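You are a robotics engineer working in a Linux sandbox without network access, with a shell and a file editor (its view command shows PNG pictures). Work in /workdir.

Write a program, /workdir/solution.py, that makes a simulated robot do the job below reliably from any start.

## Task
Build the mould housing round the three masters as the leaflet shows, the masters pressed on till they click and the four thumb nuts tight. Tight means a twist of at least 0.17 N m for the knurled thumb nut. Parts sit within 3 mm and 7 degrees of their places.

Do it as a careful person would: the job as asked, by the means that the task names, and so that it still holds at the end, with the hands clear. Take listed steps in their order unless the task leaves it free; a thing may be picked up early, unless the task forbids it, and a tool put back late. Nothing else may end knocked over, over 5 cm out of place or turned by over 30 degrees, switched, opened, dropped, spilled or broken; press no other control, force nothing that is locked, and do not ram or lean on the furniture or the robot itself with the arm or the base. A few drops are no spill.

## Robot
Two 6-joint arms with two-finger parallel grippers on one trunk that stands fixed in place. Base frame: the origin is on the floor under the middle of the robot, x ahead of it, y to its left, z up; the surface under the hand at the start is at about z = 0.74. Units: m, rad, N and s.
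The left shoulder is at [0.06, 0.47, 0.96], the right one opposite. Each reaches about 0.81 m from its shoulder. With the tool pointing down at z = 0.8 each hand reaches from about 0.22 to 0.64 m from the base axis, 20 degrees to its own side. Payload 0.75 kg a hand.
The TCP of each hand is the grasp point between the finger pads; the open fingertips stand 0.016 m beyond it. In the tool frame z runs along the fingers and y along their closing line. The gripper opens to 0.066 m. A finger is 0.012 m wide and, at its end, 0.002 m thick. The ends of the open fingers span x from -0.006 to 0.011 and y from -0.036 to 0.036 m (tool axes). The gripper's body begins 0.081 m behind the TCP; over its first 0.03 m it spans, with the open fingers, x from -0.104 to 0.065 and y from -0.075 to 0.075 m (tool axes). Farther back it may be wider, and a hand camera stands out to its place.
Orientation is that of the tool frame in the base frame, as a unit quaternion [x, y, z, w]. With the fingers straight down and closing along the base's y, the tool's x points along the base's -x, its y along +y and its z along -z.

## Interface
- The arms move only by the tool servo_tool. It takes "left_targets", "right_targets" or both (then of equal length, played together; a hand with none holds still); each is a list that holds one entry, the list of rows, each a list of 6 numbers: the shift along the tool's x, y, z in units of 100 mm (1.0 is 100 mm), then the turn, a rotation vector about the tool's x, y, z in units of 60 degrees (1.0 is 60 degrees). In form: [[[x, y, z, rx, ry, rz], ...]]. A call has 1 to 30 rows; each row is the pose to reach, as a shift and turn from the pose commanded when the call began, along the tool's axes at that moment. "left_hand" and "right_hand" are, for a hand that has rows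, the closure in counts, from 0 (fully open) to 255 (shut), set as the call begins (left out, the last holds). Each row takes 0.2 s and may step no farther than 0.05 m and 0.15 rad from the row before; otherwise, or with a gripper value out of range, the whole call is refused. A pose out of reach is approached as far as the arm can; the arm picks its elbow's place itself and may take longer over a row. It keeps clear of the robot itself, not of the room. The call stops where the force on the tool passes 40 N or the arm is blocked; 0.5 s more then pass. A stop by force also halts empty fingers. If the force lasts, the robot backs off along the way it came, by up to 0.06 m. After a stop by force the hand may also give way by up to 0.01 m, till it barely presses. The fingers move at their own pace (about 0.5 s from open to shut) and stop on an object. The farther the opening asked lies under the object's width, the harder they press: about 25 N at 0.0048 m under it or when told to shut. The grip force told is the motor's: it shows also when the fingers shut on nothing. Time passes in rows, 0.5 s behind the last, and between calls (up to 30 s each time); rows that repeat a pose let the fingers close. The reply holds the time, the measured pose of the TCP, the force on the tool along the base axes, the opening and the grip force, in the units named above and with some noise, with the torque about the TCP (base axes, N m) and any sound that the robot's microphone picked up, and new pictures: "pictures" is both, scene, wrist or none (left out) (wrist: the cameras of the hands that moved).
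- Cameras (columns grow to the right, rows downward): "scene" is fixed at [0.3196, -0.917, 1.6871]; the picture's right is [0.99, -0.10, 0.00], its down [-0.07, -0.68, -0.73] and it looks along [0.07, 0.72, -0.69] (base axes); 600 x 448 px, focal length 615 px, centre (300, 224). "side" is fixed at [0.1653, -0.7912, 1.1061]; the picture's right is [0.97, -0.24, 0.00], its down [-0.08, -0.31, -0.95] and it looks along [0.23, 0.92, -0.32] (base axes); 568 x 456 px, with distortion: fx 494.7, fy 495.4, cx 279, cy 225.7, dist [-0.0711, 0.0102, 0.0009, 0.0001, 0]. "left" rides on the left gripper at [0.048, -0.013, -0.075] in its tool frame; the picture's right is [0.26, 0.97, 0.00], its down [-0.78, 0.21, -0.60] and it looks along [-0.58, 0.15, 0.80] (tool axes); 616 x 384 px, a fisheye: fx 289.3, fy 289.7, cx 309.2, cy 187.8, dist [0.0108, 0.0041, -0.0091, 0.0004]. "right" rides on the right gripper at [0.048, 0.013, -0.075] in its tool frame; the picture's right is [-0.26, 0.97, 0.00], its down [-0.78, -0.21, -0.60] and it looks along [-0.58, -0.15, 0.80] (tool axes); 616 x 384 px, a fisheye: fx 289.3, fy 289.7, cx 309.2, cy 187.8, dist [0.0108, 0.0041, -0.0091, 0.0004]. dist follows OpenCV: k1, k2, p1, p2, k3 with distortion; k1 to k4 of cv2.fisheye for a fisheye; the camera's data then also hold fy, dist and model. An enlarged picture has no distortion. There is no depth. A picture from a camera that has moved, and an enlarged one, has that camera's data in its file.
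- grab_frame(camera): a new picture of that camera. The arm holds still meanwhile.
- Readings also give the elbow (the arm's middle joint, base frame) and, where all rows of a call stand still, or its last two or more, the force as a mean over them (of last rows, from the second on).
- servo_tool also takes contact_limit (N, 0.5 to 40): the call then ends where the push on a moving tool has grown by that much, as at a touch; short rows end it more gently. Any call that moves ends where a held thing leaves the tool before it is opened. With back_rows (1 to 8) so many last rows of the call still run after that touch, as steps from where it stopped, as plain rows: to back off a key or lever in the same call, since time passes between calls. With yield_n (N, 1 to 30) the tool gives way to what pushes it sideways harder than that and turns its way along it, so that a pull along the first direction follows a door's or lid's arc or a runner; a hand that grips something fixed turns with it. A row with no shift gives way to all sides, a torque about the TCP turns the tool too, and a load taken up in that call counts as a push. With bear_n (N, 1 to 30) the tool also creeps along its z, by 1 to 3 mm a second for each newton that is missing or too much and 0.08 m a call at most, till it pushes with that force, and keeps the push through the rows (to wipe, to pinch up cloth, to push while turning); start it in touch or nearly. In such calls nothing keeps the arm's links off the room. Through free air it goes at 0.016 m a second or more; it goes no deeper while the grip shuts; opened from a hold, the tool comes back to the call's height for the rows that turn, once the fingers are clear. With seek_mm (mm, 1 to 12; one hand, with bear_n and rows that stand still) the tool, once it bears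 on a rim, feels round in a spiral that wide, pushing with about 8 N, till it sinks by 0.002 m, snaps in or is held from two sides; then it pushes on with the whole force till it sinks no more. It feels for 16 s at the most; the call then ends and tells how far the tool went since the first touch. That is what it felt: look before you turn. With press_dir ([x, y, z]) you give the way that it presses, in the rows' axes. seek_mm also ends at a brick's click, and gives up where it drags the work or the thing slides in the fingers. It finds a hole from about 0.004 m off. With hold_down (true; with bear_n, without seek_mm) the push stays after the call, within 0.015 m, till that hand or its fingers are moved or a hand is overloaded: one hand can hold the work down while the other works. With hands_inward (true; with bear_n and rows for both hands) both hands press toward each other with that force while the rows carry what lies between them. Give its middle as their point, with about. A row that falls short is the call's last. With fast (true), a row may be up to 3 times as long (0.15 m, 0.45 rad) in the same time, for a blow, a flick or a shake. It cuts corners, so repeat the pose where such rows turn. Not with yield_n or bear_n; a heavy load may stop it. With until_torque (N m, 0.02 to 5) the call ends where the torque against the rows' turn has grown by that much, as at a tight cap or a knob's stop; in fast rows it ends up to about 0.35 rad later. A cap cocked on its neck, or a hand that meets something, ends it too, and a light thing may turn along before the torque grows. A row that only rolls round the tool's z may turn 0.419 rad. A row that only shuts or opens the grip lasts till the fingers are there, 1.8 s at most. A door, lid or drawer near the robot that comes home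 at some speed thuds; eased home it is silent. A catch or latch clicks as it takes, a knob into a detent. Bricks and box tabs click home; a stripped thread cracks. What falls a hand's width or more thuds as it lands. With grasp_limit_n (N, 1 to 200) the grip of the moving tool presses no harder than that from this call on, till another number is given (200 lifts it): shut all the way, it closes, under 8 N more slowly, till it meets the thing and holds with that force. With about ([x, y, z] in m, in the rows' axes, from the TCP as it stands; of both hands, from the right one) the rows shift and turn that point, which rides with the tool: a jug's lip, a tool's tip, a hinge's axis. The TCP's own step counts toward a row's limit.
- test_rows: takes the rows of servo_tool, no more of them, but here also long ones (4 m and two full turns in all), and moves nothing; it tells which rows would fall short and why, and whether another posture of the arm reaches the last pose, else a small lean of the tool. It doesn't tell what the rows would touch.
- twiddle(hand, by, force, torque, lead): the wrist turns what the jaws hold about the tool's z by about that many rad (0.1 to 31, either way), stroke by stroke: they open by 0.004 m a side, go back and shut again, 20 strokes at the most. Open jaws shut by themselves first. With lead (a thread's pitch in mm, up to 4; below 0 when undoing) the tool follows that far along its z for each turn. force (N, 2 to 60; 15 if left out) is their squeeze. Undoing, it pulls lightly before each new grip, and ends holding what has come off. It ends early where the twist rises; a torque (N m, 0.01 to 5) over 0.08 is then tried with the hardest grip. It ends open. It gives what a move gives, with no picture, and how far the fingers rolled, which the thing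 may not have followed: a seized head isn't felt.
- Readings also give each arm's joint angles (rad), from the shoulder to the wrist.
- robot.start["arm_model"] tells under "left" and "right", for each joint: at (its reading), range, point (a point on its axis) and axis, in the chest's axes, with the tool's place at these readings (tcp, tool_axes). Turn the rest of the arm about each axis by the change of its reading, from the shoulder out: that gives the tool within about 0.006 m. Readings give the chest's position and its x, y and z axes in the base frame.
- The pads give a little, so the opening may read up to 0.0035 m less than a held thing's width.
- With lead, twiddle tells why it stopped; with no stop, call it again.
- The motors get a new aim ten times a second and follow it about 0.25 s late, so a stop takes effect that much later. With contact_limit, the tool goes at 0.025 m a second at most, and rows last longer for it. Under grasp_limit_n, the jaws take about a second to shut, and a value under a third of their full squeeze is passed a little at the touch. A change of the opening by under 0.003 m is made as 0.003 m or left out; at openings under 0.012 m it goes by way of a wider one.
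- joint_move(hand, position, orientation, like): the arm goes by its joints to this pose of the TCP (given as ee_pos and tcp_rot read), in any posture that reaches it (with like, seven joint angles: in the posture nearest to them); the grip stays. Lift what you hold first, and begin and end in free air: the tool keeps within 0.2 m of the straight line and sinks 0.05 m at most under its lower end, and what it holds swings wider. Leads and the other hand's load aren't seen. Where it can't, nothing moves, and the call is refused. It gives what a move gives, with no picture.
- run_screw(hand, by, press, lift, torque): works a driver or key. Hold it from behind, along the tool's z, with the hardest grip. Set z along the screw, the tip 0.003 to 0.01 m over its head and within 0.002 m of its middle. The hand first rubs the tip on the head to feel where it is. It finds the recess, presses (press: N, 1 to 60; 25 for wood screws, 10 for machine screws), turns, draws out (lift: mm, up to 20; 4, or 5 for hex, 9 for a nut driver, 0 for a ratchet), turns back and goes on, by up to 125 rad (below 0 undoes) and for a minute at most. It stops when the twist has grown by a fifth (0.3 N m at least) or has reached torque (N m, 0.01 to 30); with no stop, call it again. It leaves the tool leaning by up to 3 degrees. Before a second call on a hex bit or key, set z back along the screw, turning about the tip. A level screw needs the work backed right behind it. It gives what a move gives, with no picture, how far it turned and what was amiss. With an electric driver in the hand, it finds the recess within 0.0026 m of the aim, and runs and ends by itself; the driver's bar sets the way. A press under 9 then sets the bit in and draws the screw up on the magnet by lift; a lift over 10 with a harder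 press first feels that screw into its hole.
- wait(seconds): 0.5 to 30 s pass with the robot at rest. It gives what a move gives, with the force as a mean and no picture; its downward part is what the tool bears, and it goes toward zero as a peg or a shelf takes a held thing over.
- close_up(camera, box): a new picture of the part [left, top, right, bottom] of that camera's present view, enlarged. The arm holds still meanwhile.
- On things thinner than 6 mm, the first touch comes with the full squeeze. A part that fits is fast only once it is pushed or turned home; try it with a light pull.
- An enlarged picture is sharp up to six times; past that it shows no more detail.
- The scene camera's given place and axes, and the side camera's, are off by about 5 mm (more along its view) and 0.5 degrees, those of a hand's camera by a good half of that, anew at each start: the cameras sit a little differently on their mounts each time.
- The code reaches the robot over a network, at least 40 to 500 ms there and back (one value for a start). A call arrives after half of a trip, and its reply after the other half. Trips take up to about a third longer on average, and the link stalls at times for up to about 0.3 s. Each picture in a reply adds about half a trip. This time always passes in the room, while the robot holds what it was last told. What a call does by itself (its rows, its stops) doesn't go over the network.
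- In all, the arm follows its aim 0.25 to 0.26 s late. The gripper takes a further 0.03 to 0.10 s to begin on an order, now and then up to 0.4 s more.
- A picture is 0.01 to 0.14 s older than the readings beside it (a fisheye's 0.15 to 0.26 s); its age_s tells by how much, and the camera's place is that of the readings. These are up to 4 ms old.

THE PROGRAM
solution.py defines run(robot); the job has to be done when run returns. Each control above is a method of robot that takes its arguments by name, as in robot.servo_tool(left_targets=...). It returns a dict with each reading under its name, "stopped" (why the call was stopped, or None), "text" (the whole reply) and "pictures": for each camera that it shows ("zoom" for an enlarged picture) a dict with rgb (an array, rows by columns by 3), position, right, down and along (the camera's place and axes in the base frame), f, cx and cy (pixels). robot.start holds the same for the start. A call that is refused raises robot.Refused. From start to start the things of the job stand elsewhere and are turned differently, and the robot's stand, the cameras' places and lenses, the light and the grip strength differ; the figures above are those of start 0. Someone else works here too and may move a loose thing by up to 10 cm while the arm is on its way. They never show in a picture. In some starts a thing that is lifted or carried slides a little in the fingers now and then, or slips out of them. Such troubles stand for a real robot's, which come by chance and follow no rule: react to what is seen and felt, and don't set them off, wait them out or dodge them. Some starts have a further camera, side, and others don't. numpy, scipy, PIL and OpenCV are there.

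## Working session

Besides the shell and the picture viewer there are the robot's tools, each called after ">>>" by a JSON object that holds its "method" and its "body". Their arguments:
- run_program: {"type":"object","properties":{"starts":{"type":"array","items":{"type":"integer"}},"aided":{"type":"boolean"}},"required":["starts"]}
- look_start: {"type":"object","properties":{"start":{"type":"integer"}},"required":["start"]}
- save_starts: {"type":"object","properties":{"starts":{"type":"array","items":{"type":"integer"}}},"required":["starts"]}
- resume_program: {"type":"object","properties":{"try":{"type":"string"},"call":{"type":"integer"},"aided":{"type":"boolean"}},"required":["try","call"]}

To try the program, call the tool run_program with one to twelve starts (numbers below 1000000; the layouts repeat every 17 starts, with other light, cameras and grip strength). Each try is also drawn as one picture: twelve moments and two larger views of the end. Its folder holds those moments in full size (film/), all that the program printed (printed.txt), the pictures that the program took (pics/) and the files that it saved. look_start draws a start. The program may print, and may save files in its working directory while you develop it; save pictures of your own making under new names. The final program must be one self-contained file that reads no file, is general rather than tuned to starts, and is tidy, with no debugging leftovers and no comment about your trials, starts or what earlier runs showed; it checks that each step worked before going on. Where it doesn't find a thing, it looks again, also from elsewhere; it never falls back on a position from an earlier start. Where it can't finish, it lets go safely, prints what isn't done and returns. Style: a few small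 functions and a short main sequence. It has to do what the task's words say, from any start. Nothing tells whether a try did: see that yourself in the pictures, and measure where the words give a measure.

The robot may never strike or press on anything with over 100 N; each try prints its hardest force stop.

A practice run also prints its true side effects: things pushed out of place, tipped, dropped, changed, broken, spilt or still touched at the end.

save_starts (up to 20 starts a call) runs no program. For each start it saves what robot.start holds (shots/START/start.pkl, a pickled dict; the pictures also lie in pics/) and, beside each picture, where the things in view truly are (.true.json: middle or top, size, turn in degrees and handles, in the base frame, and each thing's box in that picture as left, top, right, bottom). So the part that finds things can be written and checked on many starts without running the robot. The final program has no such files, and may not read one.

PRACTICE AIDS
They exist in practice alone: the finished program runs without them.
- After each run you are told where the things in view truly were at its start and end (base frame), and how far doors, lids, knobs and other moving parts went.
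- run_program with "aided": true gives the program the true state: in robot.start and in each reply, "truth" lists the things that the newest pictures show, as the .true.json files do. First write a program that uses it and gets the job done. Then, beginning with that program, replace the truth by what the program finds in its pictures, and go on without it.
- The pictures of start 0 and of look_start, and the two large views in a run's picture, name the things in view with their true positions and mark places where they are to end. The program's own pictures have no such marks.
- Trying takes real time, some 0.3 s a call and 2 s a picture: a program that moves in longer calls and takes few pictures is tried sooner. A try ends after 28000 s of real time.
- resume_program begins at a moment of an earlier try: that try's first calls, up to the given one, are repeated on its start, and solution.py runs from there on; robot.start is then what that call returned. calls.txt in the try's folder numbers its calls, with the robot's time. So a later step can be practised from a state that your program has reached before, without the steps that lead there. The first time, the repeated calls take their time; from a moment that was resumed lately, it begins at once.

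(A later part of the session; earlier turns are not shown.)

```bash
cd /workdir && cat src/a_math.py src/ba_shapes.py src/bb_kit.py
```

```text
import functools
import itertools

import cv2
import numpy as np
from scipy.spatial import ConvexHull
from scipy.spatial.transform import Rotation

MM = 0.001
DEG = np.pi / 180
UP = np.array([0.0, 0.0, 1.0])


class Trouble(Exception):
    """A step did not work out."""


# ---------------------------------------------------------------- rigid motions

def unit(v):
    v = np.asarray(v, float)
    return v / np.maximum(np.linalg.norm(v, axis=-1, keepdims=True), 1e-12)


def pose(p=(0, 0, 0), R=np.eye(3)):
    """The 4 x 4 matrix of a place and a rotation; stacks of either give a stack."""
    p = np.asarray(p, float)
    T = np.zeros(np.broadcast_shapes(p.shape[:-1], R.shape[:-2]) + (4, 4))
    T[..., :3, :3], T[..., :3, 3], T[..., 3, 3] = R, p, 1
    return T


def shift(x=0.0, y=0.0, z=0.0):
    return pose(np.stack(np.broadcast_arrays(x, y, z), -1))


def turn(vector):
    vector = np.asarray(vector, float)
    return pose(R=Rotation.from_rotvec(vector.reshape(-1, 3)).as_matrix().reshape(vector.shape + (3,)))


def rot_x(a):
    return turn(np.multiply.outer(a, (1, 0, 0)))


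def rot_y(a):
    return turn(np.multiply.outer(a, (0, 1, 0)))


def rot_z(a):
    return turn(np.multiply.outer(a, (0, 0, 1)))


def inv(T):
    R = np.swapaxes(T[..., :3, :3], -1, -2)
    return pose(-(R @ T[..., :3, 3:])[..., 0], R)


def apply(T, points):
    points = np.asarray(points, float)
    if points.ndim == 1:
        return T[..., :3, :3] @ points + T[..., :3, 3]
    return points @ np.swapaxes(T[..., :3, :3], -1, -2) + T[..., None, :3, 3]


def about(point, T):
    """The motion T, made about a point instead of the origin."""
    return pose(point) @ T @ pose(-np.asarray(point))


def to_vector(T):
    """Shift and rotation vector of a pose."""
    turns = Rotation.from_matrix(T[..., :3, :3].reshape(-1, 3, 3)).as_rotvec()
    return np.concatenate([T[..., :3, 3], turns.reshape(T.shape[:-2] + (3,))], -1)


def from_vector(v):
    return pose(v[..., :3], turn(v[..., 3:])[..., :3, :3])


def between(A, B, shares):
    """Poses at these shares of the straight way from A to B."""
    return A @ from_vector(np.multiply.outer(shares, to_vector(inv(A) @ B)))


def gap(A, B):
    """Distance and angle between two poses."""
    v = to_vector(inv(A) @ B)
    return np.linalg.norm(v[..., :3], axis=-1), np.linalg.norm(v[..., 3:], axis=-1)


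def swing(a, b):
    """The shortest turn that takes direction a to direction b."""
    return turn(unit(np.cross(a, b)) * np.arctan2(np.linalg.norm(np.cross(a, b)), np.dot(a, b)))


def wrap(a, period=2 * np.pi):
    return (a + period / 2) % period - period / 2


def doubt(shift_mm, turn_deg):
    """Covariance of a pose from its standard deviations, one for all axes or one for each."""
    return np.diag(np.r_[np.ones(3) * shift_mm * MM, np.ones(3) * turn_deg * DEG] ** 2)


def seen_from(T, spread):
    """A covariance given along the base's axes, along those of a pose."""
    turned = np.kron(np.eye(2), T[:3, :3].T)
    return turned @ spread @ turned.T


# ---------------------------------------------------------------- shapes

class Solid:
    """A convex body, kept as its bounding planes."""

    def __init__(self, points):
        hull = ConvexHull(points)
        self.planes = np.unique(hull.equations.round(6), axis=0)
        self.corners, self.facets = hull.points[hull.vertices], hull.points[hull.simplices]
        self.middle = self.corners.mean(0)
        self.radius = np.linalg.norm(self.corners - self.middle, axis=1).max()

    def distance(self, points):
        return (points @ self.planes[:, :3].T + self.planes[:, 3]).max(-1)

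    def skin(self, step):
        """Points all over the surface, no more than about a step apart."""
        points = []
        for a, b, c in self.facets:
            n = int(max(np.linalg.norm([a - b, b - c, c - a], axis=1)) / step) + 1
            u, v = np.nonzero(np.add.outer(np.arange(n + 1), np.arange(n + 1)) <= n)
            points.append(a + np.outer(u, b - a) / n + np.outer(v, c - a) / n)
        points = np.concatenate([self.corners] + points)
        return points[np.unique(np.floor(points / step), axis=0, return_index=True)[1]]

    def hides(self, eye, points, grow):
        """Which of the points cannot be seen from the eye because of this body."""
        sight = points - eye
        to_middle = self.middle - eye
        along = np.clip(sight @ to_middle / (sight * sight).sum(1), 0, 1)
        near = np.linalg.norm(along[:, None] * sight - to_middle, axis=1) < self.radius + 2 * abs(grow)
        rate = sight[near] @ self.planes[:, :3].T
        rate[np.abs(rate) < 1e-12] = 1e-12
        meet = (grow - self.planes[:, :3] @ eye - self.planes[:, 3]) / rate
        enter = np.where(rate < 0, meet, 0).max(1)
        near[near] = enter < np.minimum(np.where(rate > 0, meet, 1).min(1), 1)
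        return near


EDGE = np.dtype([("at", float, 3), ("along", float, 3), ("face", float, 3), ("other", float, 3),
                 ("kind", int), ("tone", int)])
SMOOTH, CREASE, MARK = range(3)
TONES = ("any", "white", "red", "orange", "purple", "brass", "blue", "black")


def edge_points(starts, ends, faces, others, kind, tone, step):
    """Points strung along straight edges, each with the normals of the two faces that meet there."""
    length = np.linalg.norm(ends - starts, axis=1)
    count = np.where(length > 1e-6, np.maximum(np.round(length / step), 1), 0).astype(int)
    which = np.repeat(np.arange(len(count)), count)
    share = (np.arange(len(which)) - np.repeat(np.cumsum(count) - count, count) + 0.5) / count[which]
    edges = np.zeros(len(which), EDGE)
    edges["at"] = starts[which] + share[:, None] * (ends - starts)[which]
    edges["along"] = unit(ends - starts)[which]
    edges["face"], edges["other"] = faces[which], others[which]
    if kind is None:
        kind = np.where((edges["face"] * edges["other"]).sum(1) < 0.93, CREASE, SMOOTH)
    edges["kind"], edges["tone"] = kind, TONES.index(tone)
    return edges


def loft(rings, tone="any", step=1.5 * MM, foot=True):
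    """Edges of the closed surface through a stack of anticlockwise rings, the lowest first."""
    rings = np.asarray(rings, float)
    ahead = np.roll(rings, -1, 1)
    sides = unit(np.cross(ahead[1:] - rings[:-1], rings[1:] - ahead[:-1]))
    cap = np.broadcast_to([0, 0, 1.0], (1,) + rings.shape[1:])
    faces = np.concatenate([-cap, sides, cap])
    first = 0 if foot else 1
    around = [a[first:].reshape(-1, 3) for a in (rings, ahead, faces[1:], faces[:-1])]
    upward = [a.reshape(-1, 3) for a in (rings[:-1], rings[1:], sides, np.roll(sides, 1, 1))]
    return np.concatenate([edge_points(*lines, None, tone, step) for lines in (around, upward)])


def mark(ring, facing=1, tone="any", step=1.5 * MM):
    """Edges of a patch or an opening in a level face that looks up (1) or down (-1)."""
    ahead = np.roll(ring, -1, 0)
    normal = np.broadcast_to([0, 0, float(facing)], ring.shape)
    return edge_points(ring, ahead, normal, unit(np.cross(ahead - ring, [0, 0, 1.0])), MARK, tone, step)


def ring(outline, z, at=(0, 0)):
    """A level ring in metres from an outline, a height and a middle in millimetres."""
    outline = np.asarray(outline, float) + at
    return np.c_[outline, np.full(len(outline), z)] * MM


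def circle(radius, sides=36):
    angle = np.arange(sides) * 2 * np.pi / sides
    return radius * np.c_[np.cos(angle), np.sin(angle)]


def oblong(x, y, corner=0.0):
    """Outline of a rectangle with these half sizes and this corner radius."""
    signs = np.array([[1, 1], [-1, 1], [-1, -1], [1, -1]])
    if not corner:
        return signs * [x, y]
    arcs = [np.roll(circle(corner, 20), -5 * k, 0)[:6] for k in range(4)]
    return np.concatenate([sign * [x - corner, y - corner] + arc for sign, arc in zip(signs, arcs)])


def prism(outline, low, high, at=(0, 0)):
    return np.array([ring(outline, low, at), ring(outline, high, at)])


def lathe(profile, sides=36, at=(0, 0)):
    return np.array([ring(circle(radius, sides), z, at) for radius, z in profile])


class Shape:
    """Edges to be matched in pictures, and convex bodies for what hides or hits what."""

    def __init__(self, edges, bodies):
        self.edges = np.concatenate(edges) if edges else np.zeros(0, EDGE)
        self.solids = [Solid(np.reshape(points, (-1, 3))) for points in bodies]
        self.corners = np.concatenate([solid.corners for solid in self.solids])

    def distance(self, points):
        return np.min([solid.distance(points) for solid in self.solids], 0)

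    @functools.cache
    def skin(self, step):
        points = np.concatenate([solid.skin(step) for solid in self.solids])
        return points[self.distance(points) > -0.5 * MM]

    def hides(self, eye, points, grow):
        hidden = np.zeros(len(points), bool)
        for solid in self.solids:
            hidden |= solid.hides(eye, points, grow)
        return hidden


# ---------------------------------------------------------------- the kit, in millimetres

STUDS = np.array([[-45, 75], [-45, -75], [45, 75], [45, -75]])
STUD_TOP, POCKET_DEPTH, BOARD_DEPTH, TABLE_DEPTH = 57.3, 3, 12, 23
PEG_PITCH, PEG_TOP = 40, 6.2
FINGERTIP, PINCH = np.array([3.75, 0, 15.5]) * MM, np.array([3.75, 0, 14.5]) * MM


def plate_shape():
    edges = [mark(ring(oblong(67.5, 97.5, 5), 0), 1, "white", 3 * MM),
             mark(ring(oblong(3.25, 54.75), 0, (-62.5, 0)), 1, "red", 3 * MM)]
    bodies = [prism(oblong(67.5, 97.5), -BOARD_DEPTH, 0)]
    for at in STUDS:
        edges.append(mark(ring(oblong(12.88, 12.88), 0, at), 1, "any", 3 * MM))
        stud = [(2.5, 0), (2.5, STUD_TOP - 6), (2.5, STUD_TOP - 1.5), (1.3, STUD_TOP)]
        edges += [loft(lathe(part, 20, at), step=step * MM, foot=False) for part, step in ((stud[:2], 3), (stud[1:], 0.5))]
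        bodies.append(lathe(stud[::2], 8, at))
    for y in (-PEG_PITCH, 0, PEG_PITCH):
        peg = [(3, 0), (3, PEG_TOP - 1), (2, PEG_TOP)]
        edges.append(loft(lathe(peg, 20, (0, y))))
        bodies.append(lathe(peg[:2], 8, (0, y)))
    return Shape(edges, bodies)


def master_shape(tone, *pieces):
    """A master from pieces, each a profile and its number of sides, with the hole in its foot."""
    hole = mark(ring(circle(3.5, 24), pieces[0][0][0][1]), -1)
    return Shape([loft(lathe(profile, sides), tone) for profile, sides in pieces] + [hole],
                 [lathe(profile, min(sides, 18)) for profile, sides in pieces])


def post_shape():
    side = np.r_[[[11.88, -2.9], [5.95, -2.9], [5.95, 2.9], [11.88, 2.9]], oblong(11.88, 11.88, 1.3)[:6]]
    outline = np.concatenate([side @ np.linalg.matrix_power([[0, 1], [-1, 0]], k) for k in range(4)])
    bores = [mark(ring(circle(3.5, 24), 23.9 * end), end) for end in (1, -1)]
    corners = [prism(oblong(4.49, 4.49), -23.9, 23.9, at) for at in oblong(7.39, 7.39)]
    return Shape([loft(prism(outline, -23.9, 23.9))] + bores, [prism(oblong(5.95, 5.95), -23.9, 23.9)] + corners)


def wall_shape(half_length):
    slab = prism(oblong(2, half_length), -22, 22)
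    return Shape([loft(slab, "blue")], [slab])


def frame_shape():
    edges = [loft(prism(oblong(57, 87, 4), -3, 3), "any", 3 * MM)]
    for face in (1, -1):
        edges.append(mark(ring(oblong(33.2, 63.2, 2.5), 3 * face), face, "any", 3 * MM))
        edges += [mark(ring(circle(3.9, 24), 3 * face, at), face) for at in STUDS]
    bars = [prism(oblong(12, 87), -3, 3, (x, 0)) for x in (45, -45)]
    return Shape(edges, bars + [prism(oblong(57, 12), -3, 3, (0, y)) for y in (75, -75)])


def nut_shape():
    disc, collar = lathe([(12.3, -2.5), (12.3, 6.5)]), lathe([(6, -6.5), (6, -2.5)])
    bores = [mark(ring(circle(2.73, 24), 6.5 * end), end) for end in (1, -1)]
    return Shape([loft(disc, "brass"), loft(collar, "brass")] + bores, [disc[:, ::2], collar[:, ::3]])


def finger_rings(half_opening, side):
    """Cross-sections of a finger in the tool's axes, from its root to its tip."""
    sections = [(-76, -22, 22, 5, 29), (-58, -30, 30, 6, 29), (-25, -15.6, 17, 3.55, 18), (15.5, -1.2, 8.7, -0.35, 1.5)]
    rings = []
    for z, left, right, inner, outer in sections:
        outline = np.array([[right, outer], [left, outer], [left, inner], [right, inner]]) + (0, half_opening)
        rings.append(ring((outline * (1, side))[::side], z))
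    return np.array(rings)


def block(x, y, z):
    return np.array(list(itertools.product(x, y, z))) * MM


@functools.cache
def finger_shape(half_opening):
    fingers = [finger_rings(half_opening, side) for side in (1, -1)]
    return Shape([loft(rings[2:], "black", foot=False) for rings in fingers],
                 [rings[k:k + 2] for rings in fingers for k in (2, 1, 0)])


def palm_shape():
    """The fingers' rail, both camera housings and the wrist."""
    rail = np.r_[block((-23, 23), (-77, 77), (-73, -112)), block((-40, 30), (-30, 30), (-85, -112))]
    cube = np.r_[block((20, 66), (-26, 26), (-86,)), block((52,), (-26, 26), (-98, -73))]
    box = np.r_[block((-122, -40), (-23, 23), (-110, -141)), block((-106,), (-23, 23), (-93,))]
    return Shape([], [rail, cube, box, block((-40, 40), (-40, 40), (-110, -240))])


PLATE, PALM = plate_shape(), palm_shape()


def grasps(width, points, angles, spin=0):
    """Tool poses that pinch a part at these points across its y (turned by spin), leaned by these angles."""
    return [(pose(np.array(point) * MM) @ rot_z(spin * DEG) @ rot_y(np.pi + side * angle * DEG) @ pose(-PINCH), width * MM, angle)
            for point in points for angle in angles for side in ((1, -1) if angle else (1,))]


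class Kind:
    """A kind of part: its shape about its middle, the turns that leave it the same, how it lies and how it is held."""

    def __init__(self, name, shape, tone, spins, flips, rests, holds, topple=0, shoulder=None):
        self.name, self.shape, self.tone, self.round = name, shape, tone, spins == 24
        self.spins, self.flips, self.stances, self.topple, self.shoulder = spins, flips, rests, topple, shoulder
        self.likes = (rot_z(np.arange(spins) * 2 * np.pi / spins) @ rot_y(np.arange(flips) * np.pi)[:, None]).reshape(-1, 4, 4)
        self.rests = [self.grounded(rot_y(tilt * DEG) @ rot_z(spin * DEG)) for tilt, spin in rests]
        self.grasps, self.widths, self.angles = map(np.array, zip(*holds))
        self.half = np.abs(shape.corners).max(0)

    def grounded(self, T):
        return shift(z=-apply(T, self.shape.corners)[:, 2].min()) @ T


def wall_kind(name, half_length, places):
    holds = grasps(4, [(0, y, 12) for y in places], (0, 15, 30, 40, 50), 90)
    return Kind(name, wall_shape(half_length), "blue", 2, 2, [(0, 0), (90, 0)], holds)


ANGLES = (0, 15, 30, 45, 60, 75, 100)
EGG_PROFILE = [(12.2, -17), (12.2, -7), (12.94, -5), (12.94, -1), (12.5, 3), (11.1, 7), (9.84, 10), (7.8, 13),
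               (5.6, 15), (3.55, 16.3), (1, 17)]
EGG = Kind("egg", master_shape("orange", (EGG_PROFILE, 36)), "orange", 24, 1, [(0, 0), (105, 0)],
           grasps(25, [(0, 0, -9)], ANGLES), 24, (9.8, 11))
CONE = Kind("cone", master_shape("red", ([(12, -18), (12, -7.7), (3.3, 17), (2.6, 18)], 36)), "red", 24, 1,
            [(0, 0), (109, 0)], grasps(24, [(0, 0, -11.5)], ANGLES), 26, (7.5, 6))
CRYSTAL = Kind("crystal", master_shape("purple", ([(11.1, -18), (11.1, -10.1)], 36), ([(13, -10.1), (13, 6.9), (0.3, 18)], 6)),
               "purple", 6, 1, [(0, 0), (90, 90)],
               grasps(22.5, [(0, 0, -5)], ANGLES[:4]) + grasps(26, [(0, 0, -3)], ANGLES[3:], 90), 20, (7.1, 12))
POST = Kind("post", post_shape(), "any", 4, 2, [(0, 0), (90, 0)], grasps(24, [(0, 0, 9)], (0, 15, 30, 40, 50, 90)), 10)
LONG_WALL, SHORT_WALL = wall_kind("long wall", 68, (-45, -22, 0, 22, 45)), wall_kind("short wall", 38, (-18, 0, 18))
FRAME = Kind("frame", frame_shape(), "any", 2, 2, [(0, 0)],
             grasps(24, [(0, 75, -0.5)], (0, 15, 30)) + grasps(24, [(45, y, -0.5) for y in (-20, 0, 20)], (0, 15, 30), 90))
NUT = Kind("nut", nut_shape(), "brass", 24, 1, [(0, 0), (90, 0)], grasps(24.6, [(0, 0, 1)], (0, 15, 30, 40, 50, 60, 90)), 24)
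```

```bash
cd /workdir && cat src/c_vision.py src/d_arm.py src/e_calib.py src/f_scene.py
```

```text
# ---------------------------------------------------------------- pictures

class View:
    """A picture and its camera; T takes the camera's axes (right, down, along) to the base frame."""

    def __init__(self, picture):
        self.rgb = picture["rgb"]
        axes = np.c_[picture["right"], picture["down"], picture["along"]]
        self.T = pose(picture["position"], Rotation.from_matrix(axes).as_matrix())
        self.focal = np.array([picture["f"], picture.get("fy", picture["f"])])
        self.centre = np.array([picture["cx"], picture["cy"]]) - 0.5
        self.fisheye = picture.get("model") == "fisheye"
        self.dist = picture.get("dist", np.zeros(4))
        self.size = np.array(self.rgb.shape[1::-1])
        self.screens = []

    def bend(self, a):
        k = self.dist
        if self.fisheye:
            return a * (1 + a ** 2 * (k[0] + a ** 2 * (k[1] + a ** 2 * (k[2] + a ** 2 * k[3]))))
        return a * (1 + a ** 2 * (k[0] + a ** 2 * k[1]))

    def project(self, points):
        """Pixels of points given in the camera's axes."""
        off = np.maximum(np.hypot(points[..., 0], points[..., 1]), 1e-9)
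        if self.fisheye:
            a = np.minimum(np.arctan2(off, points[..., 2]), 1.4)
        else:
            a = np.minimum(off / np.maximum(points[..., 2], 1e-6), 1.7)
        return points[..., :2] * (self.bend(a) / off)[..., None] * self.focal + self.centre

    def pixels(self, points):
        return self.project(apply(inv(self.T), points))

    def rays(self, pixels):
        """Directions in the base frame in which these pixels look."""
        flat = (np.asarray(pixels, float) - self.centre) / self.focal
        bent = np.maximum(np.linalg.norm(flat, axis=-1, keepdims=True), 1e-9)
        a = bent
        for _ in range(5):
            a = a + bent - self.bend(a)
        a = a if self.fisheye else np.arctan(a)
        return np.concatenate([flat / bent * np.sin(a), np.cos(a)], -1) @ self.T[:3, :3].T

    def ground(self, pixels, height):
        """Where the pixels' rays meet a level plane."""
        rays = self.rays(pixels)
        return self.T[:3, 3] + rays * (height - self.T[2, 3]) / np.minimum(rays[..., 2:], -1e-3)

    def inside(self, pixels, margin=3):
        return ((pixels > margin) & (pixels < self.size - 1 - margin)).all(-1)

    def sample(self, pixels, image=None):
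        image = self.rgb if image is None else image
        grid = np.asarray(pixels, np.float32).reshape(len(pixels), -1, 2)
        colours = cv2.remap(image, grid, None, cv2.INTER_LINEAR, borderMode=cv2.BORDER_REPLICATE)
        return colours.reshape(pixels.shape[:-1] + image.shape[2:]).astype(np.float32)

    def flatten(self, low, high, height, grain):
        """The picture as a map of a level plane (rows along x), and where that map is not hidden."""
        x, y = (np.arange(a, b, grain) for a, b in zip(low, high))
        points = np.stack(np.broadcast_arrays(x[:, None], y, height), -1)
        coarse = points[2::4, 2::4]
        seen = self.clear(coarse.reshape(-1, 3), grow=2 * MM).reshape(coarse.shape[:2]).astype(np.uint8)
        seen = cv2.resize(cv2.erode(seen, None), points.shape[1::-1], interpolation=cv2.INTER_NEAREST)
        return self.sample(self.pixels(points)), seen > 0

    def clear(self, points, screens=(), grow=1.0 * MM):
        """Which points of the base frame are in the picture and not behind one of the screens."""
        seen = self.inside(self.pixels(points))
        for shape, T in list(screens) + self.screens:
            back = inv(T)
            seen[seen] = ~shape.hides(apply(back, self.T[:3, 3]), apply(back, points[seen]), grow)
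        return seen


def tone_level(colours, tone):
    """How much of a tone the colours have, on about the scale of the grey levels."""
    r, g, b = np.moveaxis(colours, -1, 0)
    light = 40 + (r + g + b) / 3
    if tone == "white":
        return np.minimum(np.minimum(r, g), b)
    if tone == "black":
        return -1.5 * np.maximum(np.maximum(r, g), b)
    excess = {"red": r - np.maximum(g, b), "orange": r - b, "purple": (r + b) / 2 - g,
              "brass": (r + g) / 2 - b, "blue": b - r}[tone]
    return 120 * excess / light


def visible_edges(view, shape, T, screens=(), limit=500):
    """The shape's edge points that show in the view, their pixels and their outward normals there."""
    edges, eye = shape.edges, apply(inv(T), view.T[:3, 3])
    sight = unit(eye - edges["at"])
    a, b = (sight * edges["face"]).sum(1), (sight * edges["other"]).sum(1)
    outline = (a > 0) != (b > 0)
    shows = np.choose(edges["kind"], [outline, (a > 0) | (b > 0), a > 0.1])
    shows &= np.abs((sight * edges["along"]).sum(1)) < 0.97
    edges, outline = edges[shows], outline[shows]
    shows = view.clear(apply(T, edges["at"]), screens)
    shows[shows] = ~shape.hides(eye, edges["at"][shows], -0.15 * MM)
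    keep = np.flatnonzero(shows)[::int(shows.sum() // limit) + 1]
    edges = edges[keep]
    edges["tone"][~outline[keep] & (edges["kind"] == CREASE) & (edges["tone"] != 1)] = 0
    local = inv(view.T) @ T
    at = view.project(apply(local, edges["at"]))
    normal = unit(view.project(apply(local, edges["at"] + 0.1 * MM * edges["along"])) - at) @ [[0, -1], [1, 0]]
    outward = np.where((edges["kind"] == MARK)[:, None] | (edges["tone"] == 1)[:, None],
                       edges["other"], edges["face"] + edges["other"])
    outward = view.project(apply(local, edges["at"] + 0.1 * MM * outward)) - at
    return edges, at, normal * np.where((outward * normal).sum(1) < 0, -1, 1)[:, None]


def edge_strength(view, edges, at, normal, reach):
    """Contrast across each edge point, for every pixel from -reach to reach along its normal."""
    steps = np.arange(-reach - 1, reach + 2)
    line = at[:, None] + steps[:, None] * normal[:, None]
    side = normal[:, None, ::-1] * [1, -1]
    colours = sum(view.sample(line + k * side) for k in (-1.5, 0, 1.5)) / 3
    strength = np.linalg.norm(colours[:, 2:] - colours[:, :-2], axis=2) / np.sqrt(3)
    for tone in set(edges["tone"]) - {0}:
        mine = edges["tone"] == tone
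        level = tone_level(colours[mine], TONES[tone])
        strength[mine] = np.maximum(level[:, :-2] - level[:, 2:], 0)
    return strength * view.inside(line[:, 1:-1], 1)


def edge_peaks(strength, count=4):
    """Offsets and weights of the strongest steps in each row."""
    left, mid, right = strength[:, :-2], strength[:, 1:-1], strength[:, 2:]
    height = np.where((mid > left) & (mid >= right) & (mid > 4), mid, 0)
    offset = np.arange(mid.shape[1]) - mid.shape[1] // 2 + 0.5 * (right - left) / np.maximum(2 * mid - left - right, 1e-3)
    best = np.argsort(-height, 1)[:, :count]
    height = np.take_along_axis(height, best, 1)
    return np.take_along_axis(offset, best, 1), height ** 2 / (height ** 2 + 15 ** 2)


def edge_rates(view, T, points, normal):
    """How far the edge points move along their normals for each small motion of the pose."""
    local = inv(view.T) @ T
    at = view.project(apply(local, points))
    moves = [np.broadcast_to(axis, points.shape) for axis in np.eye(3)] + [np.cross(axis, points) for axis in np.eye(3)]
    moved = view.project(apply(local, points + 1e-5 * np.array(moves)))
    return ((moved - at) * normal).sum(2).T / 1e-5


class Fit:
    """A pose found in pictures: support is the share of the edge points that were seen where expected."""

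    def __init__(self, T, support=0.0, count=0, information=None):
        self.T, self.support, self.count, self.information = T, support, count, information


def fit_pose(views, shape, T, spread, screens=(), reaches=(14, 7, 4)):
    """Refine a shape's pose on its edges; spread is the doubt (6 x 6 covariance) in its own axes."""
    prior, expected = np.linalg.inv(spread), T
    for reach in reaches:
        rates, offsets, weights = [], [], []
        for view in views:
            edges, at, normal = visible_edges(view, shape, T, screens)
            if len(edges):
                offset, weight = edge_peaks(edge_strength(view, edges, at, normal, reach))
                rates.append(edge_rates(view, T, edges["at"], normal))
                offsets.append(offset)
                weights.append(weight)
        if sum(map(len, rates)) < 12:
            return Fit(expected, information=prior)
        rates, offsets, weights = map(np.concatenate, (rates, offsets, weights))
        drift, step = to_vector(inv(expected) @ T), np.zeros(6)
        for width in np.geomspace(reach / 2.5, max(reach / 8, 0.6), 7):
            miss = offsets - (rates @ step)[:, None]
            share = weights * np.exp(-0.5 * (miss / width) ** 2)
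            share /= share.sum(1, keepdims=True) + 0.1
            trust = share.sum(1) / (2.5 * width) ** 2
            information = rates.T @ (rates * trust[:, None])
            pull = rates.T @ (share * offsets).sum(1) / (2.5 * width) ** 2
            step = np.linalg.solve(information + prior, pull - prior @ drift)
        T = T @ from_vector(step)
    support = (weights * np.exp(-0.5 * (offsets - (rates @ step)[:, None]) ** 2)).max(1).mean()
    return Fit(T, support, len(rates), information)


def nudged(view, shape, guesses, reach, screens=()):
    """The guess whose edges match best when it is slid across the picture by up to reach pixels."""
    stride = max(reach // 18, 2)
    blurred = cv2.GaussianBlur(view.rgb.astype(np.float32), (0, 0), 0.7 * stride)
    slides = np.mgrid[-reach:reach + 1:stride, -reach:reach + 1:stride].reshape(2, -1).T
    slopes, best = {}, (-1, guesses[0], slides[0] * 0)
    for T in guesses:
        edges, at, normal = visible_edges(view, shape, T, screens, 150)
        score = np.zeros(len(slides))
        for tone in set(edges["tone"]):
            if tone not in slopes:
                level = tone_level(blurred, TONES[tone]) if tone else blurred.mean(2)
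                slopes[tone] = np.dstack(np.gradient(level)[::-1]) * stride
            mine = edges["tone"] == tone
            pixels = at[mine] + slides[:, None]
            fall = -(view.sample(pixels, slopes[tone]) * normal[mine]).sum(2)
            score += (np.clip(fall if tone else 0.6 * abs(fall), 0, 20 if tone else 10) * view.inside(pixels)).sum(1)
        score /= len(edges) + 20
        if score.max() > best[0]:
            best = score.max(), T, slides[score.argmax()]
    _, T, slide = best
    middle = view.pixels(T[:3, 3])
    rays = view.rays(np.array([middle, middle + slide]))
    return pose((rays[1] - rays[0]) * np.linalg.norm(T[:3, 3] - view.T[:3, 3])) @ T


# ---------------------------------------------------------------- arms

UPPER_ARM, ELBOW_OFFSET, FOREARM, HAND = 0.3, 0.05955, 0.3, 0.19975
JOINT_LOW = np.array([-2.9, -1.7, 0.33, -2.7, 0.2, -2.95])
JOINT_HIGH = np.array([2.9, 1.2, 3.0, 2.7, 2.12, 2.95])
FRICTION = np.array([[4, 2, 9, 3, 3, 4], [0, 22, 0, 0, 0, 0]]) * 1e-3
WEIGHT = np.array([[0, 2, -6, 0, -2, 0], [0, -52, 0, 0, 0, 0]]) * 1e-3
STIFFNESS = np.array([43, 265, 227, 10.4, 37, 10.4])
OPENING = 66 * MM


def forward(shoulder, q):
    """Tool pose at these six joint angles."""
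    q = np.moveaxis(q, -1, 0)
    elbow = pose(shoulder) @ rot_z(q[0]) @ rot_y(q[1]) @ shift(ELBOW_OFFSET, 0, UPPER_ARM)
    wrist = elbow @ rot_y(q[2]) @ rot_z(q[3]) @ shift(z=FOREARM)
    return wrist @ rot_y(q[4]) @ rot_z(q[5]) @ shift(z=HAND)


def backward(shoulder, T):
    """Joint angles for a tool pose, with the elbow up."""
    x, y, z = np.moveaxis(T[..., :3, 3] - HAND * T[..., :3, 2] - shoulder, -1, 0)
    upper, slant = np.hypot(ELBOW_OFFSET, UPPER_ARM), np.arctan2(ELBOW_OFFSET, UPPER_ARM)
    bend = np.arccos(np.clip((x * x + y * y + z * z - upper ** 2 - FOREARM ** 2) / (2 * upper * FOREARM), -1, 1))
    waist = np.arctan2(y, x)
    lift = np.arctan2(np.hypot(x, y), z) - np.arctan2(FOREARM * np.sin(bend), upper + FOREARM * np.cos(bend)) - slant
    R = inv(rot_z(waist) @ rot_y(lift + bend + slant)) @ T
    return np.stack([waist, lift, bend + slant, np.arctan2(R[..., 1, 2], R[..., 0, 2]),
                     np.arccos(np.clip(R[..., 2, 2], -1, 1)), np.arctan2(R[..., 2, 1], -R[..., 2, 0])], -1)


def corrected(shoulder, T, errors):
    """Where the tool truly is at a reading, given the errors of the joints' zeros and of the shoulder's place."""
    return forward(shoulder + errors[6:], backward(shoulder, T) + errors[:6])


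def hand_down(p, roll=0.0, lean=0.0, heading=0.0):
    """The tool pointing down, its camera toward the robot; then rolled, and leaned toward a heading."""
    return pose(p) @ rot_z(heading) @ rot_y(-lean) @ rot_z(roll - heading) @ rot_y(np.pi)


class Arm:
    """One arm. All poses are true ones: the readings and commands are corrected by the joints' offsets."""

    def __init__(self, robot, name):
        self.robot, self.name, self.reply = robot, name, robot.start
        self.side = 1 if name == "left" else -1
        self.shoulder = np.array([0.06, 0.47 * self.side, 0.96])
        self.errors, self.droop, self.held, self.hold, self.heard = np.zeros(9), np.zeros(6), None, None, ""
        self.aim = self.reading()
        self.lens = View(robot.start["pictures"][name])
        self.eye = inv(self.aim) @ self.lens.T

    def reading(self):
        turned = Rotation.from_quat(self.reply[self.name + "_tcp_rot"]).as_matrix()
        return pose(self.reply[self.name + "_ee_pos"], turned)

    def corrected(self, T):
        return corrected(self.shoulder, T, self.errors)

    @property
    def tool(self):
        return self.corrected(self.reading())

    @property
    def target(self):
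        return self.corrected(self.aim)

    @property
    def width(self):
        return self.reply[self.name + "_width"]

    @property
    def load(self):
        return self.reply[self.name + "_force"][2]

    @property
    def fingers(self):
        return finger_shape(round(self.width / 2 / MM))

    def joints(self, T):
        return backward(self.shoulder + self.errors[6:], T) - self.errors[:6]

    def slack(self, T):
        """How far the joints stay from their limits at these poses; below zero is out of reach."""
        q = self.joints(T)
        return np.minimum(q - JOINT_LOW, JOINT_HIGH - q).min(-1)

    def play(self, poses, opening=None, **options):
        """Command a run of poses, one for each row; tells whether it ran to its end."""
        if opening is not None:
            options[self.name + "_hand"] = int(round(255 * np.clip(1 - opening / OPENING, 0, 1)))
        stops = np.r_[[self.aim], forward(self.shoulder, self.joints(np.reshape(poses, (-1, 4, 4))))]
        steps, angles = gap(stops[:-1], stops[1:])
        counts = np.maximum(steps / 0.048, angles / 0.145).astype(int) + 1
        aims = np.concatenate([between(a, b, np.arange(1, n + 1) / n) for a, b, n in zip(stops, stops[1:], counts)])
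        for part in np.array_split(aims, (len(aims) + 29) // 30):
            rows = to_vector(inv(self.aim) @ part) / np.repeat([0.1, np.pi / 3], 3)
            self.take(self.robot.servo_tool(**{self.name + "_targets": [rows.tolist()]}, **options))
            if self.reply["stopped"]:
                self.aim = self.reading()
                return False
            self.aim = part[-1]
        return True

    def take(self, reply):
        self.reply = reply
        self.heard += " ".join(line for line in reply["text"].splitlines() if line.startswith("heard"))

    def drive(self, joints, opening=None, **options):
        return self.play(forward(self.shoulder + self.errors[6:], joints + self.errors[:6]), opening, **options)

    def follow(self, poses, opening=None, rest=1, free=True):
        """Go through poses, commanding each joint ahead by as much as friction and weight hold it back."""
        q = self.joints(np.r_[[self.tool], poses])
        reach = np.hypot(*(poses[:, :3, 3] - HAND * poses[:, :3, 2] - self.shoulder)[:, :2].T)[:, None]
        friction, weight = (base + reach * rate for base, rate in (FRICTION, WEIGHT))
        sense = np.tanh(np.diff(q, axis=0) / 0.004)
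        ahead = q[1:] + friction * sense + weight + self.droop
        done = self.drive(np.r_[ahead, ahead[[-1] * rest]], opening)
        if done and free and len(poses) > 4:
            self.droop += np.clip(q[-1] - self.joints(self.tool), -0.01, 0.01) * (0, 0.3, 0.3, 0, 0.2, 0)
        return done

    def rates(self, point):
        """How a point on the tool moves, and how the tool turns, for each joint."""
        tool = self.tool
        moved = forward(self.shoulder + self.errors[6:], self.joints(tool) + self.errors[:6] + 1e-6 * np.eye(6))
        return np.c_[apply(moved, point) - apply(tool, point), to_vector(moved @ inv(tool))[:, 3:]].T / 1e-6

    def grip(self, opening):
        return self.play(self.target, opening)

    def zero(self):
        """Make the commanded pose a known one."""
        turned = Rotation.from_matrix(self.aim[:3, :3]).as_quat()
        self.take(self.robot.joint_move(hand=self.name, position=self.aim[:3, 3].tolist(), orientation=turned.tolist(),
                                        like=list(self.reply[self.name + "_joint angles"])))

    def way(self, start, end, step=0.04, angle=0.13):
        """Poses along the even motion of all joints from one pose to another."""
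        shoulder = self.shoulder + self.errors[6:]
        q = backward(shoulder, np.array([start, end]))
        count = 1
        while True:
            poses = forward(shoulder, np.linspace(q[0], q[1], count + 1))
            steps, angles = gap(poses[:-1], poses[1:])
            excess = max(steps.max() / step, angles.max() / angle)
            if excess <= 1:
                return poses[1:]
            count = int(np.ceil(count * excess))

    def view(self, picture):
        """A picture from this hand's camera, with the camera's true place and the fingers in front of it."""
        view = View(picture)
        view.read, view.T, view.screens = self.reading(), self.tool @ self.eye, [(self.fingers, self.tool)]
        return view

    def look(self, points=None, margin=12):
        """A picture, enlarged round the points if some are given."""
        if points is None:
            return self.view(self.robot.grab_frame(camera=self.name)["pictures"][self.name])
        pixels = np.clip(self.lens.project(apply(inv(self.tool @ self.eye), points)), 0, self.lens.size)
        distance = np.linalg.norm(np.mean(points, 0) - (self.tool @ self.eye)[:3, 3])
        half = np.clip(max(np.ptp(pixels, axis=0).max() / 2 + margin, 13 / distance), 55, 170)
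        middle = np.clip((pixels.min(0) + pixels.max(0)) / 2, half, self.lens.size - half)
        box = [int(edge) for edge in np.r_[middle - half, middle + half]]
        return self.view(self.robot.close_up(camera=self.name, box=box)["pictures"]["zoom"])


# ---------------------------------------------------------------- calibration on the base plate

PLATE_HEIGHT = 0.763
BENCH_LOW, BENCH_HIGH = np.array([0.2, -0.45]), np.array([0.8, 0.6])


def spot_plate(view, grain=3 * MM):
    """A first guess at the plate: a white oblong with a red stripe, on green."""
    colours, seen = view.flatten(BENCH_LOW, BENCH_HIGH, PLATE_HEIGHT, grain)
    r, g, b = np.moveaxis(colours, -1, 0)
    green = g - (r + b) / 2 > 0.08 * (g + 40)
    red = tone_level(colours, "red") > 40
    white = (colours.min(2) > 0.6 * np.percentile(g[seen], 90)) & ~green
    maps = [np.float32(seen * (mask - 0.4)) for mask in (white, green, red)]
    offsets = np.mgrid[-45:46, -45:46].transpose(1, 2, 0) * grain / MM
    best = (-np.inf, None)
    for yaw in np.arange(0, 360, 6) * DEG:
        x, y = np.moveaxis(offsets @ rot_z(yaw)[:2, :2], -1, 0)
        outside = np.maximum(abs(x) - 67.5, abs(y) - 97.5)
        patches = [(outside < -3) & (outside > -22), (outside > 3) & (outside < 22), (abs(x + 62) < 5) & (abs(y) < 55)]
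        score = sum(weight * cv2.filter2D(image, -1, np.float32(patch / patch.sum()))
                    for weight, image, patch in zip((1, 1, 0.7), maps, patches))
        if score.max() > best[0]:
            at = BENCH_LOW + np.array(np.unravel_index(score.argmax(), score.shape)) * grain
            best = score.max(), shift(*at, PLATE_HEIGHT) @ rot_z(yaw)
    return best[1]


def sight_plate(view, guess):
    """Fit the plate in a picture from a camera whose place is still some degrees off."""
    sight = guess[:3, 3] - view.T[:3, 3]
    guesses = [pose(sight * farther) @ about(guess[:3, 3], turn(unit(sight) * roll * DEG)) @ guess
               for farther in (0, -0.05, 0.05) for roll in range(-8, 9, 2)]
    start = nudged(view, PLATE, guesses, int(0.14 * view.focal[0]))
    return fit_pose([view], PLATE, start, doubt(20, 8), reaches=(24, 14, 7, 4))


def fit_fingers(arm, views):
    """Find the camera's true place on the hand from how the fingers look."""
    for view in views:
        view.T, view.screens = arm.eye, []
    starts = [shift(z=z * MM) for z in (0, -4, 4, -8, 8)]
    fits = [fit_pose(views, arm.fingers, nudged(views[0], arm.fingers, [T], 40), doubt(4, 0.002), reaches=(14, 7, 4, 4))
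            for T in starts]
    best = max(fits, key=lambda fit: fit.support)
    if best.support < 0.4:
        raise Trouble("the fingers are not seen")
    return inv(best.T) @ arm.eye


class Calibration:
    """The errors of both arms and the plate's pose, from sightings of the plate."""

    SPREAD = np.r_[np.full(6, 0.03), np.full(3, 1.5 * MM), 0.15 * MM, 0.15 * MM, 0.4 * MM, np.full(3, 0.004)]

    def __init__(self, arms, plate):
        self.arms, self.eyes = arms, [arm.eye for arm in arms]
        self.sightings = [[] for _ in arms]
        self.x = np.r_[plate[:3, 3], np.arctan2(plate[1, 0], plate[0, 0]), np.zeros(15 * len(arms))]

    @property
    def plate(self):
        return pose(self.x[:3]) @ rot_z(self.x[3])

    @staticmethod
    def eye(first, errors):
        return about(FINGERTIP, from_vector(errors[9:])) @ first

    def add(self, arm, view, fit):
        seen = inv(view.T) @ fit.T
        spread = np.linalg.inv(fit.information + np.linalg.inv(doubt(20, 8))) + doubt(0.25, 0.07)
        self.sightings[self.arms.index(arm)].append((view.read, seen, np.linalg.cholesky(np.linalg.inv(spread)).T))

    def misses(self, x):
        plate, own = pose(x[:3]) @ rot_z(x[3]), x[4:].reshape(-1, 15)
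        parts = [(own / self.SPREAD).ravel(), [(x[2] - PLATE_HEIGHT) / 0.005]]
        for arm, eye, errors, sightings in zip(self.arms, self.eyes, own, self.sightings):
            if sightings:
                read, seen, weight = map(np.array, zip(*sightings))
                camera = corrected(arm.shoulder, read, errors[:9]) @ self.eye(eye, errors)
                parts.append((weight @ to_vector(inv(plate) @ camera @ seen)[..., None]).ravel())
        return np.concatenate(parts)

    def solve(self, rounds=4):
        for softness in np.geomspace(30, 2.5, rounds):
            miss = self.misses(self.x)
            rates = np.array([self.misses(self.x + 1e-6 * step) - miss for step in np.eye(len(self.x))]).T / 1e-6
            weight = 1 / np.hypot(1, miss / softness)
            self.x = self.x - np.linalg.solve(rates.T @ (rates * weight[:, None]), rates.T @ (miss * weight))
        for arm, eye, errors in zip(self.arms, self.eyes, self.x[4:].reshape(-1, 15)):
            arm.errors, arm.eye = errors[:9], self.eye(eye, errors)


# ---------------------------------------------------------------- the scene and what may hit what

BOARD, TABLE_EDGE, LEAFLET_EDGE = (-180, 110, 330), -213, 158
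RACKS = [(SHORT_WALL, -85), (SHORT_WALL, -30), (LONG_WALL, 25), (LONG_WALL, 80)]
RACK_Y, FRAME_REST = -225, (40, 230)
TALLEST = 70 * MM


def fittings_shape():
    """The wooden blocks that hold the walls and the rails under the frame, in the plate's axes."""
    blocks = [prism(oblong(4.7, 5.8), -BOARD_DEPTH, 0, (x + 7.2 * a, RACK_Y + 0.72 * b * kind.half[1] / MM))
              for kind, x in RACKS for a in (1, -1) for b in (1, -1)]
    rails = [prism(oblong(60, 6), -BOARD_DEPTH, 0, np.add(FRAME_REST, (0, y))) for y in (40, -40)]
    return Shape([], blocks + rails)


FITTINGS = fittings_shape()


class Thing:
    def __init__(self, kind, T):
        self.kind, self.T, self.slot = kind, T, None

    @property
    def corners(self):
        return apply(self.T, self.kind.shape.corners)


def ground_height(x, y):
    """Height of the board or the table at places given in the plate's axes."""
    on_board = (x > BOARD[0] * MM) & (x < BOARD[1] * MM) & (abs(y) < BOARD[2] * MM)
    return -np.where(on_board, BOARD_DEPTH, TABLE_DEPTH) * MM


class Relief:
    """A height map of everything in the way, widened by each of a few margins."""

    LOW, SIZE, MARGINS = np.array([-0.45, -0.6]), (850, 1200), (1, 3, 7)

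    def __init__(self, board, plate, things, blind=False):
        self.back = inv(board)
        x, y = np.ix_(*(low + np.arange(n) * MM for low, n in zip(self.LOW, self.SIZE)))
        self.heights = np.float32(ground_height(x, y))
        for shape, T in [(PLATE, plate), (FITTINGS, board)] + [(thing.kind.shape, thing.T) for thing in things]:
            self.stamp(apply(self.back @ T, shape.skin(0.7 * MM)))
        if blind:
            self.heights[:] = TALLEST + 20 * MM
        self.heights = np.maximum(self.heights, np.float32(2.5 * (x - LEAFLET_EDGE * MM) - TABLE_DEPTH * MM))
        discs = [cv2.getStructuringElement(cv2.MORPH_ELLIPSE, (2 * m + 1,) * 2) for m in self.MARGINS]
        self.maps = [cv2.dilate(self.heights, disc) for disc in discs]

    def cells(self, points):
        cells = ((points[..., :2] - self.LOW) / MM + 0.5).astype(np.int32)
        return np.clip(cells[..., 0], 0, self.SIZE[0] - 1), np.clip(cells[..., 1], 0, self.SIZE[1] - 1)

    def stamp(self, points):
        np.maximum.at(self.heights, self.cells(points), np.float32(points[:, 2]))

    def room(self, poses, points):
        """For each pose, with how many of the margins the points that ride on it stay clear."""
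        levels, points = [np.zeros(0, int)], np.float32(points)
        for k in range(0, len(poses), 200):
            moved = apply(np.float32(self.back @ poses[k:k + 200]), points)
            which, low = np.nonzero((moved[..., 2] < TALLEST + 21 * MM) | (moved[..., 0] > LEAFLET_EDGE * MM))
            cells, height = self.cells(moved[which, low]), moved[which, low, 2]
            levels.append(sum(np.bincount(which, height <= heights[cells], len(moved)) == 0 for heights in self.maps))
        return np.concatenate(levels)


@functools.cache
def hand_points(half_opening):
    """Points on the hand, those of the palm set out a little."""
    palm = [solid.skin(step * MM) for solid, step in zip(PALM.solids, (10, 8, 10, 30))]
    palm = [points + 3 * MM * unit(points - solid.middle) for points, solid in zip(palm, PALM.solids)]
    fingers = [solid.skin(step * MM) for solid, step in zip(finger_shape(half_opening).solids, (4, 8, 12) * 2)]
    return np.concatenate(fingers + palm)
```

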